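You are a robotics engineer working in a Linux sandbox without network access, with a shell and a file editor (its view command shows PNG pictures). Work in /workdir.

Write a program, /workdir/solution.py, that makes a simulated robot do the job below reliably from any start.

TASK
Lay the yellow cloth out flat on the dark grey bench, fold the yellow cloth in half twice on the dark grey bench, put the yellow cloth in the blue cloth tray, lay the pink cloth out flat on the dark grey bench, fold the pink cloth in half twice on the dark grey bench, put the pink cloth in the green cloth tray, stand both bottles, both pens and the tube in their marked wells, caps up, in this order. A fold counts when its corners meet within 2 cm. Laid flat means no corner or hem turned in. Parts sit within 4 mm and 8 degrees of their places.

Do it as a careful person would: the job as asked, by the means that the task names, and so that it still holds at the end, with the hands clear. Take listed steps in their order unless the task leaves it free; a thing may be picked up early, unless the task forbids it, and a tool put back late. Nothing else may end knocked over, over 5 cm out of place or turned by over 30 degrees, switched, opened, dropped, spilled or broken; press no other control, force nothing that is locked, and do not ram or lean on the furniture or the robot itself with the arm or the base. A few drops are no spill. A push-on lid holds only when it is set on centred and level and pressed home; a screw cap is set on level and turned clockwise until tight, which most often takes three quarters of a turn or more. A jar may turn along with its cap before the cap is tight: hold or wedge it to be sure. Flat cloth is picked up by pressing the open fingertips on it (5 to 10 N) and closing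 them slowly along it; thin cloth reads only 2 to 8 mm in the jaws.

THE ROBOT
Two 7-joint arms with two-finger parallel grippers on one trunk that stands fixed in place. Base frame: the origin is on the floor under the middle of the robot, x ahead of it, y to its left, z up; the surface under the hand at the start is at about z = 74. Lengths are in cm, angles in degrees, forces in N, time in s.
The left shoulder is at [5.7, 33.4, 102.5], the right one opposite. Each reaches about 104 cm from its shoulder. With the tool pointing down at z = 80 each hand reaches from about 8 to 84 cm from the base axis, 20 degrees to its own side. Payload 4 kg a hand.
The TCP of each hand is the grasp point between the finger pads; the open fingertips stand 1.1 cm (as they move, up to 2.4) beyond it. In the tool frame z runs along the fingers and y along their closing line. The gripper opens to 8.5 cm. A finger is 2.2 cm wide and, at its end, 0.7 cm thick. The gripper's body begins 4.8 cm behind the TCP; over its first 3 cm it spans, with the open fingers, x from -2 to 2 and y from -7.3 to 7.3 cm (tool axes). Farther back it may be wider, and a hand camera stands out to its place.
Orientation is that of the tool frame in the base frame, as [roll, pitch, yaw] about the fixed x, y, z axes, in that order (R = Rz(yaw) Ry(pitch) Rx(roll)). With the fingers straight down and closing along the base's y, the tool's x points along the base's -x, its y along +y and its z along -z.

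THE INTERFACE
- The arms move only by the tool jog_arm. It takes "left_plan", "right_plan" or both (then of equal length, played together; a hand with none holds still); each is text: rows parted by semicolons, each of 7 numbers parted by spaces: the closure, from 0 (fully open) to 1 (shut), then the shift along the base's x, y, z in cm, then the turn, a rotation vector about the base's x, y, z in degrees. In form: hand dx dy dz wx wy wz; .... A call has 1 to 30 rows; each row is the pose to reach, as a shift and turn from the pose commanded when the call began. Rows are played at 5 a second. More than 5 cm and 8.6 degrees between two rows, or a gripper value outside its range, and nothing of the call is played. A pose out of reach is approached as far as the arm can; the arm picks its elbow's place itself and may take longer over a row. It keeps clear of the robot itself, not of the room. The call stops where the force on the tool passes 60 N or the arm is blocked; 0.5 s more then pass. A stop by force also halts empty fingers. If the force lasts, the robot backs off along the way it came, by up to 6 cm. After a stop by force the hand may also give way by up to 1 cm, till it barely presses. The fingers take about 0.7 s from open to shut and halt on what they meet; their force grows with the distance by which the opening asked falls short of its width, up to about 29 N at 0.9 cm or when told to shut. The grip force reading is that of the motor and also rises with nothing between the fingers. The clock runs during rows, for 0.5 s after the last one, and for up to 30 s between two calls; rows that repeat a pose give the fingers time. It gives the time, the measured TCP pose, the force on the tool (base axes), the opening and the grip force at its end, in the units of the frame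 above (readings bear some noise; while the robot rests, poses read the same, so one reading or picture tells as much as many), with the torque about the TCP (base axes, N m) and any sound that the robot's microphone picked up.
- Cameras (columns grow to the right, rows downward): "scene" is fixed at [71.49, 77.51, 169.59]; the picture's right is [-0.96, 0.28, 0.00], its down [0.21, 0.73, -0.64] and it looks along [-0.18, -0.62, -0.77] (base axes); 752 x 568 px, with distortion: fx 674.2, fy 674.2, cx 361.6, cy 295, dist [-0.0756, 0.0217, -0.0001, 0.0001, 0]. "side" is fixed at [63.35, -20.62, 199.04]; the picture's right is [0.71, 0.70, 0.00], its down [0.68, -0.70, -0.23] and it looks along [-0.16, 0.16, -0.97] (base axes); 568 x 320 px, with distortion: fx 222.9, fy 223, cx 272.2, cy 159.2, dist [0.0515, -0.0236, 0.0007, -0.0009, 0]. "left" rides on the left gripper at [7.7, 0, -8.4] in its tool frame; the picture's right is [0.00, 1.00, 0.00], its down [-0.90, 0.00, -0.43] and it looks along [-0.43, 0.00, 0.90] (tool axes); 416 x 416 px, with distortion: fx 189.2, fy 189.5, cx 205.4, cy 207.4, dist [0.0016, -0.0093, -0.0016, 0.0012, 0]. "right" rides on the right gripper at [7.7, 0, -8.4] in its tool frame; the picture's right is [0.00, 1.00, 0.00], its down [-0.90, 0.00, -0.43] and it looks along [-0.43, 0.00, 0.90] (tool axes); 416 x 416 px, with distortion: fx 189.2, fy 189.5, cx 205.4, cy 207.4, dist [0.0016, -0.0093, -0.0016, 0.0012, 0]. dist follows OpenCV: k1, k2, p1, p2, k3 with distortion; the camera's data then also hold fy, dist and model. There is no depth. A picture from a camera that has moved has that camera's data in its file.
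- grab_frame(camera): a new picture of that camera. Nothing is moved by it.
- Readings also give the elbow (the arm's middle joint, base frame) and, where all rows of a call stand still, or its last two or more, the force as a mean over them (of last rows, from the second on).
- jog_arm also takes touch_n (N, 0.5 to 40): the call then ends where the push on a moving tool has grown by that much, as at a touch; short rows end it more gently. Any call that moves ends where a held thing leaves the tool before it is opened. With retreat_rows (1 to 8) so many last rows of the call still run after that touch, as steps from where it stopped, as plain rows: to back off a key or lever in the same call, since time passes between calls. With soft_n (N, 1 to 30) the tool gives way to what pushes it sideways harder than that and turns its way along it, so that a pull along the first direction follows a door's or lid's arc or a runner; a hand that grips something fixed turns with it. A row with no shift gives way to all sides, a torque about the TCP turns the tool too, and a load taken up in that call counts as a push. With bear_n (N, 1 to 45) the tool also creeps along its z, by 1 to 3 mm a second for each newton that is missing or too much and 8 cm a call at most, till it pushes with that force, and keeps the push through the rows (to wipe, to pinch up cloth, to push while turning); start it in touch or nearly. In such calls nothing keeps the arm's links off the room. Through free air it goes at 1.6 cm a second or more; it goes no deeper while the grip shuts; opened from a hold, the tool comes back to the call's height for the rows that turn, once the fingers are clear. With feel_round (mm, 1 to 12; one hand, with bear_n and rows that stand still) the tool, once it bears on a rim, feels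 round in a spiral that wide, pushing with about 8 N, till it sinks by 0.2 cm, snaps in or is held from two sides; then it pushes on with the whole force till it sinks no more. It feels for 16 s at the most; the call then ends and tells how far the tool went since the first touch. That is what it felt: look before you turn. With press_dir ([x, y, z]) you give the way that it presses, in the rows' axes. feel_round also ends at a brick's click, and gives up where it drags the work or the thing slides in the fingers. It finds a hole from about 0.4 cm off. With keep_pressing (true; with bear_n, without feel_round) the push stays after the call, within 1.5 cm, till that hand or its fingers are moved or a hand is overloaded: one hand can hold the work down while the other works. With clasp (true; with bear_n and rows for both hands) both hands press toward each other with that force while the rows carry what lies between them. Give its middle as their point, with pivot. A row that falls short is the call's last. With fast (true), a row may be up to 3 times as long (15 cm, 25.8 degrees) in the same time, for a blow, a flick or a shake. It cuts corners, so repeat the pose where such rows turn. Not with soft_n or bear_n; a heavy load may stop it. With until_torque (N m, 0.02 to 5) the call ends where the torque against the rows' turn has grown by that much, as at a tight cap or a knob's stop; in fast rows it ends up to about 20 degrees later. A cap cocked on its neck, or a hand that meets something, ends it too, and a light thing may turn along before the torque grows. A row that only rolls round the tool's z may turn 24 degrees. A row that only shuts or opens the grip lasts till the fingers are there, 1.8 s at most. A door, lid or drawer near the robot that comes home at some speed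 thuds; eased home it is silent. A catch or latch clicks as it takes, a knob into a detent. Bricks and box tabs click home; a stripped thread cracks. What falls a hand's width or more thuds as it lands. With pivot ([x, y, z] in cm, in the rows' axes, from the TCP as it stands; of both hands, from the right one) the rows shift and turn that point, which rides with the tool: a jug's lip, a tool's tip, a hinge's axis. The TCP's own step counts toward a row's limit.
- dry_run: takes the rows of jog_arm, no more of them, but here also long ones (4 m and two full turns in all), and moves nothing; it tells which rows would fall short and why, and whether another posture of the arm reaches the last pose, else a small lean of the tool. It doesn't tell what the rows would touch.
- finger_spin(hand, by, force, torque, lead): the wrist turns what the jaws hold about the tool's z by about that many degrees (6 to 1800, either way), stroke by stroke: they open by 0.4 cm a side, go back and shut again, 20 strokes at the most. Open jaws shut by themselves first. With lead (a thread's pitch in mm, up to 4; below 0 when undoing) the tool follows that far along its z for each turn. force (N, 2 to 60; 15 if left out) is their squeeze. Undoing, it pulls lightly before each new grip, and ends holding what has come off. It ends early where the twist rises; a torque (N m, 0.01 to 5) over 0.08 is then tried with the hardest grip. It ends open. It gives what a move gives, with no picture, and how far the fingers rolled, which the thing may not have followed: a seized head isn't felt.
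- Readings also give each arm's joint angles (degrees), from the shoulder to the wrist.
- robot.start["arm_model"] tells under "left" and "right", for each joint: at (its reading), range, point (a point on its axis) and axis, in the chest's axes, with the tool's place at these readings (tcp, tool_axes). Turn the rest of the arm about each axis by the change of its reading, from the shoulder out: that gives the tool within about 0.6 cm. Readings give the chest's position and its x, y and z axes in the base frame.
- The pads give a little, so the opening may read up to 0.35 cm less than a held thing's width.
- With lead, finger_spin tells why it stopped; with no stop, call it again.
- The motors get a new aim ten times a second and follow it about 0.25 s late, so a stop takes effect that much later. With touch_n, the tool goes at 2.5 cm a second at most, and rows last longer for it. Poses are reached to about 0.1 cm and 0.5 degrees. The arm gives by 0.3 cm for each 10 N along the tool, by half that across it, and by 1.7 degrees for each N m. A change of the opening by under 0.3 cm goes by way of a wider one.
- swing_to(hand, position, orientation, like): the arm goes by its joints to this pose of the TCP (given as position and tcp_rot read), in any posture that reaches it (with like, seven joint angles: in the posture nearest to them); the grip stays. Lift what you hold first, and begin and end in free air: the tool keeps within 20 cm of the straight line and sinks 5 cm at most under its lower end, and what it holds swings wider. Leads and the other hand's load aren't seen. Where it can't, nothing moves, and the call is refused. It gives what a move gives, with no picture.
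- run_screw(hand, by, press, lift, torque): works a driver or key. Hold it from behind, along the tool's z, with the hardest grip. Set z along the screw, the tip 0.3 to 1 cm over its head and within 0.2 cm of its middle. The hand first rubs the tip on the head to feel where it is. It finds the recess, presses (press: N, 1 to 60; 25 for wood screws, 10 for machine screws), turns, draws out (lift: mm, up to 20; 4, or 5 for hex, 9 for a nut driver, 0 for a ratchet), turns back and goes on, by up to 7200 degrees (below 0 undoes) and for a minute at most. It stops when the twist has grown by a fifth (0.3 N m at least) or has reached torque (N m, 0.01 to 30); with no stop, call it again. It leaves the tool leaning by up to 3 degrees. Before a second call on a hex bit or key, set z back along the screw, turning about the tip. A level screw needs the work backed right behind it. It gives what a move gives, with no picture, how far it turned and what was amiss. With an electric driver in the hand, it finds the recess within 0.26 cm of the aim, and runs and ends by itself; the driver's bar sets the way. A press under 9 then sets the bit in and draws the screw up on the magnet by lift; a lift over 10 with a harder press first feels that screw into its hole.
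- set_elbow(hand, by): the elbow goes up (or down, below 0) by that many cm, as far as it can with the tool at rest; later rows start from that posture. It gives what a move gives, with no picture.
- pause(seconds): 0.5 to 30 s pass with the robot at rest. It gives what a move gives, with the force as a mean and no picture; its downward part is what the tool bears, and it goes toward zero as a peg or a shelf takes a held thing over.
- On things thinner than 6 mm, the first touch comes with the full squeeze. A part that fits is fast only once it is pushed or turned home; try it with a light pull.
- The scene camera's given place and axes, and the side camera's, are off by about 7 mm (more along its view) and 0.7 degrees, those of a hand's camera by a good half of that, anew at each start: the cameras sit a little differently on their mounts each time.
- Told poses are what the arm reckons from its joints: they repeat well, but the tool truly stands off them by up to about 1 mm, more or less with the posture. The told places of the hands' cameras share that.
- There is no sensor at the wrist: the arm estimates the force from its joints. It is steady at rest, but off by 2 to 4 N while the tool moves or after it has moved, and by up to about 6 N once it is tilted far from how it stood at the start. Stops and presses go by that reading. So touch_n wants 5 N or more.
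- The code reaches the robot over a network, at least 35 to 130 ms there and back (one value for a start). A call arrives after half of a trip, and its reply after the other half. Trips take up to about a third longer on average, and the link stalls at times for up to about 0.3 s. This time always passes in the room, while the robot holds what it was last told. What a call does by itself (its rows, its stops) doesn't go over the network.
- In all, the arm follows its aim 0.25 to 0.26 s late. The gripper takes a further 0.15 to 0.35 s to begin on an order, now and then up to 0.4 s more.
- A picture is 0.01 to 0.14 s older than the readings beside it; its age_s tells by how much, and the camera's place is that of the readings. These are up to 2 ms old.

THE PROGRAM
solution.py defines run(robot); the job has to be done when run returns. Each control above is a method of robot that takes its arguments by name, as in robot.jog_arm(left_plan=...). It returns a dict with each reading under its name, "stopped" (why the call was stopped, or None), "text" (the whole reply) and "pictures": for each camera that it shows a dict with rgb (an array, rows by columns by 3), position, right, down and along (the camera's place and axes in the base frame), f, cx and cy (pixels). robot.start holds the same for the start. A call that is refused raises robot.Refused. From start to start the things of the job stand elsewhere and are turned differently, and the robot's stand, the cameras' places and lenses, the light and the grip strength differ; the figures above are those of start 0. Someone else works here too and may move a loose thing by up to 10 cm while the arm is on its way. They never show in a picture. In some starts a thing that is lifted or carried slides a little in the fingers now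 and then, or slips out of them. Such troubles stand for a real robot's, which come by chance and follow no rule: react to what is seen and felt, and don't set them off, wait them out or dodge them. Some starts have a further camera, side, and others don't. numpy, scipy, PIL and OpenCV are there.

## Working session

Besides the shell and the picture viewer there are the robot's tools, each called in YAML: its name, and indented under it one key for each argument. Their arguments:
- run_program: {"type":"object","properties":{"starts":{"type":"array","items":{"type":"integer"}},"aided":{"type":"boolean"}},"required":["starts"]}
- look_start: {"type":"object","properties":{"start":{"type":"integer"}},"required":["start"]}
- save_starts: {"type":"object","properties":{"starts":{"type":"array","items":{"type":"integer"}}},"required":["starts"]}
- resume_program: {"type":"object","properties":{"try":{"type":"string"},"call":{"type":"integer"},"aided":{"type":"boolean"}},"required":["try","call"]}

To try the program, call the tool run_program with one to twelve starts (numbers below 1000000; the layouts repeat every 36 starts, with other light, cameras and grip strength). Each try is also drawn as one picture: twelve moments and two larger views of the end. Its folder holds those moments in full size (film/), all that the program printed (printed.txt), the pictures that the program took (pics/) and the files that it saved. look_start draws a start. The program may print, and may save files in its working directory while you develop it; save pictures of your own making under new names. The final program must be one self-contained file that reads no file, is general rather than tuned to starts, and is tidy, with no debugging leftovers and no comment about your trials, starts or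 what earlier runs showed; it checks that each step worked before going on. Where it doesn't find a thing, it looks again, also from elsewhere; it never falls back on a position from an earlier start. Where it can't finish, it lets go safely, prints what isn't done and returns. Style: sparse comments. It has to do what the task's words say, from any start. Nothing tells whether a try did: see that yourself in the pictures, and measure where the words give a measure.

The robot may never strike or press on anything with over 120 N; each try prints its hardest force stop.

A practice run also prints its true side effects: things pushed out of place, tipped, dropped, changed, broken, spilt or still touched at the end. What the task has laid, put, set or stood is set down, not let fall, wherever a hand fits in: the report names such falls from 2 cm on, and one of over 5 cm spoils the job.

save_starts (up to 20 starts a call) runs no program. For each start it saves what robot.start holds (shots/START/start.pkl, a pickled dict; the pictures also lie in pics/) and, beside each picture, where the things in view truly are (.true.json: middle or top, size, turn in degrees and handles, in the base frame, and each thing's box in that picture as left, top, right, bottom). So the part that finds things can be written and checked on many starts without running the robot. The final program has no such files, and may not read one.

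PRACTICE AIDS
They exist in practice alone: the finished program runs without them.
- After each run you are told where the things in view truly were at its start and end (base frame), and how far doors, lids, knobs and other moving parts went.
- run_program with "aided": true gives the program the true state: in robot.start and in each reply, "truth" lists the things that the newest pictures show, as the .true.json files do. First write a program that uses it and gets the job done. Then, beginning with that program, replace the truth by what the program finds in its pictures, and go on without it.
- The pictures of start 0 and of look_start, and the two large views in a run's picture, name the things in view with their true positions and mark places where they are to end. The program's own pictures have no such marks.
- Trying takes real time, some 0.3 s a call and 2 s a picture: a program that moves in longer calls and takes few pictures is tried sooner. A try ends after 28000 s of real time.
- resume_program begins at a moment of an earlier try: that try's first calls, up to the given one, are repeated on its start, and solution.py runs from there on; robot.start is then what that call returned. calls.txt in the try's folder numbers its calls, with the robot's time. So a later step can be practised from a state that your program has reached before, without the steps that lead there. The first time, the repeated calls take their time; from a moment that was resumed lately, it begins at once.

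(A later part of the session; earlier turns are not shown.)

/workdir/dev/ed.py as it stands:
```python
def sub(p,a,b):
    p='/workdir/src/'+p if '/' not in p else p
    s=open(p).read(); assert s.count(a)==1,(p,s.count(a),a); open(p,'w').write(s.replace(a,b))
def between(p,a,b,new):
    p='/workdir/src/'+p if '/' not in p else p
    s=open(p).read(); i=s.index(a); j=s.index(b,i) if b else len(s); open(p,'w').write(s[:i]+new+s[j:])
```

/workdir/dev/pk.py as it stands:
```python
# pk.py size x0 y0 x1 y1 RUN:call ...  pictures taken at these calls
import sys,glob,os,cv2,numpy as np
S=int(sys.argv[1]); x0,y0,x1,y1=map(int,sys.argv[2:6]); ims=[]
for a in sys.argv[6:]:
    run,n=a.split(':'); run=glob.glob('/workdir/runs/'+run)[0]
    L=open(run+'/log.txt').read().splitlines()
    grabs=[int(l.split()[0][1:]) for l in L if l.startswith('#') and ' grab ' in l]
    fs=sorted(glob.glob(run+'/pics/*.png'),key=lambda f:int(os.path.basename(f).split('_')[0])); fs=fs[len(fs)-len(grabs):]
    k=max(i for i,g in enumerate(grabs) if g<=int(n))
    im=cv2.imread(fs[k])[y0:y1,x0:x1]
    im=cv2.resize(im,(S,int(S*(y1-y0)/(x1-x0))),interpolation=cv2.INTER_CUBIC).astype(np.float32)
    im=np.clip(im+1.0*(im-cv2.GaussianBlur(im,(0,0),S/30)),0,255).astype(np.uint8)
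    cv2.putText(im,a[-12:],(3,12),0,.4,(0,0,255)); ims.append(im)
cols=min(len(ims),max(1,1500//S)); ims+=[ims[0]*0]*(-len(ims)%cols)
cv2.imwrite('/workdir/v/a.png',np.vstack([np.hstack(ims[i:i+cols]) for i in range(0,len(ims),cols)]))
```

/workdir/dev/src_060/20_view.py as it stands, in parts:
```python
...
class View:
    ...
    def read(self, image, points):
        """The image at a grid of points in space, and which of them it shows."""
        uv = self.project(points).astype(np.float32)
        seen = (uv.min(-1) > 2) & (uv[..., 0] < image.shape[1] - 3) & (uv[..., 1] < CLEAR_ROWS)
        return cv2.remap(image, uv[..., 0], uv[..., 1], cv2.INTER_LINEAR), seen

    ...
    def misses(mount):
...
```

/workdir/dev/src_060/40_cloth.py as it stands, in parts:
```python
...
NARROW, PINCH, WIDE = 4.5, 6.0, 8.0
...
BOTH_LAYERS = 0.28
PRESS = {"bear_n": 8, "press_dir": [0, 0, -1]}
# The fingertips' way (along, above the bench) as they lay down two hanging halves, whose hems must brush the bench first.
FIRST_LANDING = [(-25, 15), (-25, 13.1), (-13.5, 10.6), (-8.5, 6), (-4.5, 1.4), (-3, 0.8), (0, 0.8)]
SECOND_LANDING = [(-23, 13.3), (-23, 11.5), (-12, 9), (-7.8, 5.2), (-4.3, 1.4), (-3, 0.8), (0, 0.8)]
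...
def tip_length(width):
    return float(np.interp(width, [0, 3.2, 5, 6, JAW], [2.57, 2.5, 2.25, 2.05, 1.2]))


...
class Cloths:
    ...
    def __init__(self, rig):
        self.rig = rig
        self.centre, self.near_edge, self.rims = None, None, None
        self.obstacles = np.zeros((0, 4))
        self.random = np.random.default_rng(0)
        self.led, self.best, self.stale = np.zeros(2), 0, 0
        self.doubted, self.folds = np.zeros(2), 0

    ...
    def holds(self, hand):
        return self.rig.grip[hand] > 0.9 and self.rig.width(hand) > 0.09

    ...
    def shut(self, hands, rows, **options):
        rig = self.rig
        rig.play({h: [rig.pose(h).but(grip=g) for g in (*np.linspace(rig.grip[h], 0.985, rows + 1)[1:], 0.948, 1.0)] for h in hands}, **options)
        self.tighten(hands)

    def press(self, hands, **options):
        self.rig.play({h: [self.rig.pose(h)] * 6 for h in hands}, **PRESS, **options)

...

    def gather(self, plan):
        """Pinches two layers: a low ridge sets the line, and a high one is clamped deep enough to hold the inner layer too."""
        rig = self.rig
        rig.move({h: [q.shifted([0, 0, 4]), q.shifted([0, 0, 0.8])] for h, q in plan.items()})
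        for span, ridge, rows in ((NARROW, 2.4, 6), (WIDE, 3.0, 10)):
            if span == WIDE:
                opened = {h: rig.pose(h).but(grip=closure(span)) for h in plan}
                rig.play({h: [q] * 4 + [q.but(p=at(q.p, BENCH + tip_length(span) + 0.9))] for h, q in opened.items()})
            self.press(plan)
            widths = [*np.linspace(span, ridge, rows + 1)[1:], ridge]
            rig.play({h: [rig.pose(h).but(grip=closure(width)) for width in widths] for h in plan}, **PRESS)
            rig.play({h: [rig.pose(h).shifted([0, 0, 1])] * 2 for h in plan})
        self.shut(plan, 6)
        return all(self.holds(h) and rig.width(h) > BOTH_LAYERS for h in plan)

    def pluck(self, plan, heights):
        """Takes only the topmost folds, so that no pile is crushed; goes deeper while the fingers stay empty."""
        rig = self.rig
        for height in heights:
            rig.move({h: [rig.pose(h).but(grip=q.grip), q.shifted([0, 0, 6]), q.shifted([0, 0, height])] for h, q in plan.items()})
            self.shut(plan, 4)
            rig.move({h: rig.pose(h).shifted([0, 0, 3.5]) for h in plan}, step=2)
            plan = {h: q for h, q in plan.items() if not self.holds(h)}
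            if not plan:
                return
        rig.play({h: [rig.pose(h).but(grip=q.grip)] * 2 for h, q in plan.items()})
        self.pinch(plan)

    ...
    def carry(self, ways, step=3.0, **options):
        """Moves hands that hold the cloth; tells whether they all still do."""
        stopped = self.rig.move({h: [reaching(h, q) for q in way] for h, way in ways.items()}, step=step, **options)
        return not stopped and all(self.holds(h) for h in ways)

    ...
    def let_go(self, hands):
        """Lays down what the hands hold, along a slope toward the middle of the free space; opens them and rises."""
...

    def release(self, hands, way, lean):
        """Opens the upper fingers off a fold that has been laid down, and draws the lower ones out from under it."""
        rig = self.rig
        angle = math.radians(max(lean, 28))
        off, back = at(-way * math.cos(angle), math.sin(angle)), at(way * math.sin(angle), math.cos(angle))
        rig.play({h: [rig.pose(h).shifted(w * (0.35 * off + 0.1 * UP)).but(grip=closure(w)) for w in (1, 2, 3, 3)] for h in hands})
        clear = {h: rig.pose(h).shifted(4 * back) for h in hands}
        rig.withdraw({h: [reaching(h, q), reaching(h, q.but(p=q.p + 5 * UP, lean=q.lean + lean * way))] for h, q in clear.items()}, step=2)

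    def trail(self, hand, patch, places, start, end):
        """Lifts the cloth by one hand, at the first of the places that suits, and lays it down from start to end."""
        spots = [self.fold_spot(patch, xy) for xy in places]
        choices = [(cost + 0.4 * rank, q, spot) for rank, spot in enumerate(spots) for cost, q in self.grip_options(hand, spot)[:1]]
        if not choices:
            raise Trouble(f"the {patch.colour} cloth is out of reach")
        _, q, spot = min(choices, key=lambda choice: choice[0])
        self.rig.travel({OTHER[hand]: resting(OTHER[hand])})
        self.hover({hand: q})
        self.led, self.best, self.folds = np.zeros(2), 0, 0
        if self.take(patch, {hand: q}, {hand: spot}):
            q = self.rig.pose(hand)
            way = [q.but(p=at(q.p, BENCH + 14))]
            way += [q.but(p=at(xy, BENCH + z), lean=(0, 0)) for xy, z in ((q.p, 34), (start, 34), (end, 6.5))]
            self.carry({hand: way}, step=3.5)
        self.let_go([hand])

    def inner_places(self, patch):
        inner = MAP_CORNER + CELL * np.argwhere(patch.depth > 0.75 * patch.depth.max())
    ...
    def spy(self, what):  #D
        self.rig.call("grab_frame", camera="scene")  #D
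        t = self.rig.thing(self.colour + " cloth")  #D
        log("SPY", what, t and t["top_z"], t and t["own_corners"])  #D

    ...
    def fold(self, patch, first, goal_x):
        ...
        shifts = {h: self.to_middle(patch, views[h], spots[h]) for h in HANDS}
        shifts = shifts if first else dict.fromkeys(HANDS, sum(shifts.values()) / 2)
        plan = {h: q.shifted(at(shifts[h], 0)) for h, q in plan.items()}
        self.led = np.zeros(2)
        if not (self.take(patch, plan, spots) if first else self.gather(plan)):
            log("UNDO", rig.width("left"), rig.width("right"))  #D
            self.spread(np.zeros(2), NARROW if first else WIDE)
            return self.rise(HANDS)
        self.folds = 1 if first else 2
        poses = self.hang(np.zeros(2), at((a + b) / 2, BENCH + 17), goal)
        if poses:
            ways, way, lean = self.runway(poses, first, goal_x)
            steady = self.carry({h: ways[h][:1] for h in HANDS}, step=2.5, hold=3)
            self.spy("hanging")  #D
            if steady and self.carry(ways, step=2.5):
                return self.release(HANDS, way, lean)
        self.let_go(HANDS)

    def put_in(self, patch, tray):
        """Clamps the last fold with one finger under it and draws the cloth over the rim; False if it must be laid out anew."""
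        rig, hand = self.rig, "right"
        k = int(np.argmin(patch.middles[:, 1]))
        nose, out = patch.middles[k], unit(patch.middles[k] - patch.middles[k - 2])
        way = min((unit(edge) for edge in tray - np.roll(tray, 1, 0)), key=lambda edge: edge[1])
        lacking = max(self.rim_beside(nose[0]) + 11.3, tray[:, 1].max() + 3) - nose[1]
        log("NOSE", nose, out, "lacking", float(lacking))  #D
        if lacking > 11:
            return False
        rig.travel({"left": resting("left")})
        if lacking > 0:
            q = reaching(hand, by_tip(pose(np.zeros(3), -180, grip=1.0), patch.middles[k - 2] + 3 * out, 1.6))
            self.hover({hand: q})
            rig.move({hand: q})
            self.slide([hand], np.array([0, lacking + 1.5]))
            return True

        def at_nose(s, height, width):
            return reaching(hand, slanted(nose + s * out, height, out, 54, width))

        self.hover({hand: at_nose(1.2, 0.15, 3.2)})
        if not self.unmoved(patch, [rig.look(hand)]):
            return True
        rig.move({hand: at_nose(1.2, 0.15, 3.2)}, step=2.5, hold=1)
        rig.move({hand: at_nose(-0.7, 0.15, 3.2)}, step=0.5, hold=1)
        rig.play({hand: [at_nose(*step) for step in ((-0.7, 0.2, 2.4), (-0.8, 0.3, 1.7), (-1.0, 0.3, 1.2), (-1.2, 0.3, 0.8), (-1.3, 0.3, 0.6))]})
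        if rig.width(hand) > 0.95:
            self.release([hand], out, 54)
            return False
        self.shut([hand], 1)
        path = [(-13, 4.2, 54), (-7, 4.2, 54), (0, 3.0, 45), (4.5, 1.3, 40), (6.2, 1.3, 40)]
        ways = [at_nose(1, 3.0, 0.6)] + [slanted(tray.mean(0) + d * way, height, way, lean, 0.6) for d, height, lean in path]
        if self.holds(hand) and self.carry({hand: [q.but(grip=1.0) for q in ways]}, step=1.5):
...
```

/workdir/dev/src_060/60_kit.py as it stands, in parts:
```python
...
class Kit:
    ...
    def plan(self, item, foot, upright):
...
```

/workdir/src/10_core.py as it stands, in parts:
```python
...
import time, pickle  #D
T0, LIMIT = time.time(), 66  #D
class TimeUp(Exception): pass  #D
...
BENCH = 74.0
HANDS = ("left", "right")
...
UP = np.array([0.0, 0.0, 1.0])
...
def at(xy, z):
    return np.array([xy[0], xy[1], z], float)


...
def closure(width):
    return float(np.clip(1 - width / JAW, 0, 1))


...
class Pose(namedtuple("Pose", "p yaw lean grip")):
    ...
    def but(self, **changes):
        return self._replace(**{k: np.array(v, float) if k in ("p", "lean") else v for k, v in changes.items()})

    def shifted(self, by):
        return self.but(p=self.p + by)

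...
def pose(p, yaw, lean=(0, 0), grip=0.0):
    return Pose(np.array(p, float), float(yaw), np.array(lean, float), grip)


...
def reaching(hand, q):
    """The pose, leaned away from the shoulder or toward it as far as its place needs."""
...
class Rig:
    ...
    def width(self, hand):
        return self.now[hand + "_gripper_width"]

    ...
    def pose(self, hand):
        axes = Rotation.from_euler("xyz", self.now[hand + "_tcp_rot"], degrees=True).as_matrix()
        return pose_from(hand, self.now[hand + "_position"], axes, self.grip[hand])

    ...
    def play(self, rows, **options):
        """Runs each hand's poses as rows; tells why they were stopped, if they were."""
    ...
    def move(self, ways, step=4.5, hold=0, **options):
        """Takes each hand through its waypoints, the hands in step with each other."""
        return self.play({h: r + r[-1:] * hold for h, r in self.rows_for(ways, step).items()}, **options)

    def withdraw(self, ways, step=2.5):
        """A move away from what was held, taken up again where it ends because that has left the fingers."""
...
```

```bash
cd /workdir
cat > /tmp/e.py <<'E'
exec(open('/workdir/dev/ed.py').read())
f='/workdir/src/40_cloth.py'
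between(f,"FIRST_LANDING =","Spot = ",'''FIRST_LANDING = [(-25, 15), (-25, 12.4), (-13, 8.9), (-8, 5.6), (-3.5, 1.4), (-2, 0.8), (0, 0.8)]
SECOND_LANDING = [(-23, 13.3), (-23, 11), (-11, 7.3), (-6.5, 4.3), (-3, 1.2), (-1.7, 0.8), (0, 0.8)]
''')
between(f,"    def gather(self, plan):","    def pluck(self",'''    def push_up(self, width):
        """Presses the fingertips on the cloth, closes them to this width round a ridge and lifts them just clear."""
        rig = self.rig
        for _ in range(4):
            rig.grip.update({h: closure(rig.width(h)) for h in HANDS})
            self.press(HANDS)
            span = max(map(rig.width, HANDS))
            widths = [*np.linspace(span, width, 1 + math.ceil(abs(span - width) / 0.45))[1:], width]
            if not rig.play({h: [rig.pose(h).but(grip=closure(w)) for w in widths] for h in HANDS}, **PRESS):
                break
        rig.play({h: [rig.pose(h).shifted(UP)] * 2 for h in HANDS})

    def gather(self, plan):
        """Pinches two layers: a low ridge sets the line, and a high one is clamped deep enough to hold the inner layer too."""
        rig = self.rig
        rig.move({h: [q.shifted([0, 0, 4]), q.shifted([0, 0, 0.8])] for h, q in plan.items()})
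        self.push_up(2.4)
        opened = {h: rig.pose(h).but(grip=closure(WIDE)) for h in HANDS}
        rig.play({h: [q] * 4 + [q.but(p=at(q.p, BENCH + tip_length(WIDE) + 0.9))] for h, q in opened.items()})
        self.push_up(3.0)
        self.shut(HANDS, 5)
        return all(self.holds(h) and rig.width(h) > BOTH_LAYERS for h in HANDS)

''')
between(f,"    def release(self, hands, way, lean):","    def trail(self",'''    def release(self, hands, way, lean, slip=0.0):
        """Opens the upper fingers off a fold that has been laid down, and draws the lower ones out from under it.

        A deep grip first slips toward the fold's edge, so that this stays raised for the next grip."""
        rig = self.rig
        angle = math.radians(max(lean, 28))
        off, back = at(-way * math.cos(angle), math.sin(angle)), at(way * math.sin(angle), math.cos(angle))
        start = {h: rig.pose(h) for h in hands}
        stages = [(0, (1, 2, 2)), (slip / 2, (2,)), (slip, (2, 2, 1.3, 0.7, 0.7))] if slip else []
        for ahead, widths in [*stages, (slip, (1, 2, 3, 3))]:
            rig.withdraw({h: [q.shifted(at(ahead * way, 0) + w * (0.35 * off + 0.1 * UP)).but(grip=closure(w)) for w in widths]
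                          for h, q in start.items()})
        clear = {h: rig.pose(h).shifted(4 * back) for h in hands}
        rig.withdraw({h: [reaching(h, q), reaching(h, q.but(p=q.p + 5 * UP, lean=q.lean + lean * way))] for h, q in clear.items()}, step=2)

''')
sub(f,'''            if steady and self.carry(ways, step=2.5):
                return self.release(HANDS, way, lean)''','''            if steady and self.carry(ways, step=2):
                self.spy("landed")  #D
                return self.release(HANDS, way, lean, 0 if first else 1.9)''')
sub(f,"        self.folds = 1 if first else 2\n","        self.folds, self.misses = 1 if first else 2, 0\n")
sub(f,"self.doubted, self.folds = np.zeros(2), 0","self.doubted, self.folds, self.misses = np.zeros(2), 0, 0")
sub(f,"        if lacking > 11:\n","        if lacking > 11 or self.misses > 1:\n")
sub(f,'''        rig.move({hand: at_nose(1.2, 0.15, 3.2)}, step=2.5, hold=1)
        rig.move({hand: at_nose(-0.7, 0.15, 3.2)}, step=0.5, hold=1)''','''        rig.move({hand: at_nose(1.2, 0.15, 3.2)}, step=2.5, hold=1)
        rig.move({hand: [at_nose(0.7, 0.05, 3.2), at_nose(-0.7, 0.1, 3.2)]}, step=0.5, hold=1)''')
sub(f,'''        else:
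            self.let_go([hand])
        return True''','''        else:
            self.misses += 1
            self.let_go([hand])
        return True''')
E
python3 /tmp/e.py; sed -i 's/T0, LIMIT = time.time(), 66/T0, LIMIT = time.time(), 58/' src/10_core.py; python3 dev/build.py && timeout 500 python3 dev/mock.py 3 | tail -2; grep -n "def withdraw" -A12 src/10_core.py; grep -c . v/log.txt 2>/dev/null; grep -n "FOLD False" -A32 $(ls -t $(find /workdir /tmp -maxdepth 2 -name log.txt) | head -1) | cut -c1-150 | head -40
```

```text
  released swab tube [81.74 24.56 74.2 ] [ 0. -0.  1.]
done clock 578 real 27
248:    def withdraw(self, ways, step=2.5):
249-        """A move away from what was held, taken up again where it ends because that has left the fingers."""
250-        rows = self.rows_for(ways, step)
251-        hand = next(iter(rows))
252-        for _ in range(3):
253-            if not self.play(rows):
254-                return
255-            done = int(np.argmin([norm(q.p - self.pose(hand).p) for q in rows[hand]]))
256-            rows = {h: poses[done:] for h, poses in rows.items()}
257-
258-    def swing(self, hand, q):
259-        """Goes to a pose in free air by the joints, there with the elbow up and outward; the arm stays if it finds no way."""
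260-        orientation = Rotation.from_matrix(q.axes).as_euler("xyz", degrees=True).tolist()
501
184:FOLD False variant 1 [([42.1, -5.9, 76.5], 178, [16.0, -1.0]), ([53.8, -6.4, 76.5], -182, [-16.0, 1.0])]
185-#140 jog_ 0s t=214.2 l 42.1 -5.9 87.0 y178 l16,-1 F0,0,0 w4.50/0 r 53.8 -6.4 87.0 y-182 l-16,1 F0,0,0 w4.50/0   
186-#141 grab 0s t=214.3 left  
187-#142 grab 0s t=214.4 right  
188-UNMOVED 0.0
189-MIDDLE left -13.8 13.7 pleat 0.0
190-MIDDLE right -13.8 13.6 pleat 0.0
191-#143 jog_ 0s t=215.5 l 42.1 -5.9 77.3 y178 l16,-1 F0,0,0 w4.50/0 r 53.8 -6.3 77.3 y-182 l-16,1 F0,0,0 w4.50/0   
192-#144 jog_ 0s t=217.2 l 42.1 -5.9 76.3 y178 l16,-1 F0,0,0 w4.50/0 r 53.8 -6.3 76.3 y-182 l-16,1 F0,0,0 w4.50/0  {'bear_n': 8, 'press_dir': [0, 0, -
193-#145 jog_ 0s t=218.9 l 42.1 -5.9 76.5 y178 l16,-1 F0,0,0 w2.40/0 r 53.8 -6.3 76.5 y-182 l-16,1 F0,0,0 w2.40/0  {'bear_n': 8, 'press_dir': [0, 0, -
194-#146 jog_ 0s t=219.8 l 42.1 -5.9 77.5 y178 l16,-1 F0,0,0 w2.40/0 r 53.8 -6.3 77.5 y-182 l-16,1 F0,0,0 w2.40/0   
195-#147 jog_ 0s t=221.3 l 42.1 -5.9 76.3 y178 l16,-1 F0,0,0 w8.00/0 r 53.8 -6.3 76.3 y-182 l-16,1 F0,0,0 w8.00/0   
196-#148 jog_ 0s t=223.0 l 42.1 -5.9 75.4 y178 l16,-1 F0,0,0 w8.00/0 r 53.8 -6.3 75.4 y-182 l-16,1 F0,0,0 w8.00/0  {'bear_n': 8, 'press_dir': [0, 0, -
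197-#149 jog_ 0s t=226.1 l 42.1 -5.9 76.5 y178 l16,-1 F0,0,0 w3.00/0 r 53.8 -6.3 76.5 y-182 l-16,1 F0,0,0 w3.00/0  {'bear_n': 8, 'press_dir': [0, 0, -
198-#150 jog_ 0s t=227.0 l 42.1 -5.9 77.5 y178 l16,-1 F0,0,0 w3.00/0 r 53.8 -6.3 77.5 y-182 l-16,1 F0,0,0 w3.00/0   
199-#151 jog_ 0s t=228.9 l 42.1 -5.9 77.5 y178 l16,-1 F0,0,0 w0.30/25 r 53.8 -6.3 77.5 y-182 l-16,1 F0,0,0 w0.30/25   
200-#152 jog_ 0s t=230.2 l 42.1 -6.2 91.0 y180 l16,-0 F0,0,0 w0.30/25 r 53.8 -6.2 91.0 y-180 l-16,0 F0,0,0 w0.30/25   
201-RUNWAY 12.25 [48.0, -9.9] [0.0, -1.0] 28
202-#153 jog_ 0s t=232.9 l 42.2 11.9 89.5 y180 l16,28 F0,0,0 w0.30/25 r 53.8 11.9 89.5 y-180 l-16,28 F0,0,0 w0.30/25   
203-#154 grab 0s t=233.0 scene  
204-SPY hanging 80.0 [[64.2, 9.8, 74.1], [66.2, 0.5, 74.4], [80.1, 4.9, 74.2], [72.9, 12.6, 74.6]]
205-#155 jog_ 0s t=237.1 l 42.2 -11.1 77.0 y180 l16,28 F0,0,0 w0.30/25 r 53.8 -11.1 77.0 y-180 l-16,28 F0,0,0 w0.30/25   
206-#156 grab 0s t=237.2 scene  
207-SPY landed 80.0 [[64.2, 9.8, 74.1], [66.2, 0.5, 74.4], [80.1, 4.9, 74.2], [72.9, 12.6, 74.6]]
208-#157 jog_ 0s t=238.3 l 42.2 -10.5 77.5 y180 l16,28 F0,0,0 w2.00/0 r 53.8 -10.5 77.5 y-180 l-16,28 F0,0,0 w2.00/0   
209-#158 jog_ 0s t=239.0 l 42.2 -11.4 77.5 y180 l16,28 F0,0,0 w2.00/0 r 53.8 -11.4 77.5 y-180 l-16,28 F0,0,0 w2.00/0   
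210-#159 jog_ 0s t=240.5 l 42.2 -12.8 77.2 y180 l16,28 F0,0,0 w0.70/0 r 53.8 -12.8 77.2 y-180 l-16,28 F0,0,0 w0.70/0   
211-#160 jog_ 0s t=241.8 l 42.2 -12.1 77.8 y180 l16,28 F0,0,0 w3.00/0 r 53.8 -12.1 77.8 y-180 l-16,28 F0,0,0 w3.00/0   
212-#161 jog_ 0s t=243.5 l 42.2 -13.9 86.3 y180 l16,-0 F0,0,0 w3.00/0 r 53.8 -13.9 86.3 y-180 l-16,0 F0,0,0 w3.00/0   
213-#162 jog_ 0s t=245.4 l 54.5 5.4 107.0 y180 l-0,0 F0,0,0 w8.50/0 r 54.5 -19.6 107.0 y-180 l-0,0 F0,0,0 w8.50/0   
214-#163 grab 0s t=245.5 left  
215-#164 grab 0s t=245.6 right  
216-SEEN yellow area 184 notch 0.36 [13.5, 13.3, 13.2, 13.4] dent 0.18 une 0.01 whole  TRUE 0.3 80.0 [9.5, 14.6, 10.5, 9.2] at [[64.2, 9.8, 74.1], [66
--
331:FOLD False variant 1 [([42.1, -5.9, 76.5], 178, [16.0, -1.0]), ([53.8, -6.4, 76.5], -182, [-16.0, 1.0])]
332-#252 jog_ 0s t=395.8 l 42.1 -5.9 87.0 y178 l16,-1 F0,0,0 w4.50/0 r 53.8 -6.4 87.0 y-182 l-16,1 F0,0,0 w4.50/0   
333-#253 grab 0s t=395.9 left  
334-#254 grab 0s t=396.0 right  
335-UNMOVED 0.0
336-MIDDLE left -13.8 13.7 pleat 0.0find: ‘/tmp/bash_tool_55d7f9fe-d646-4099-a88e-fc256e7baeec’: Permission denied
```

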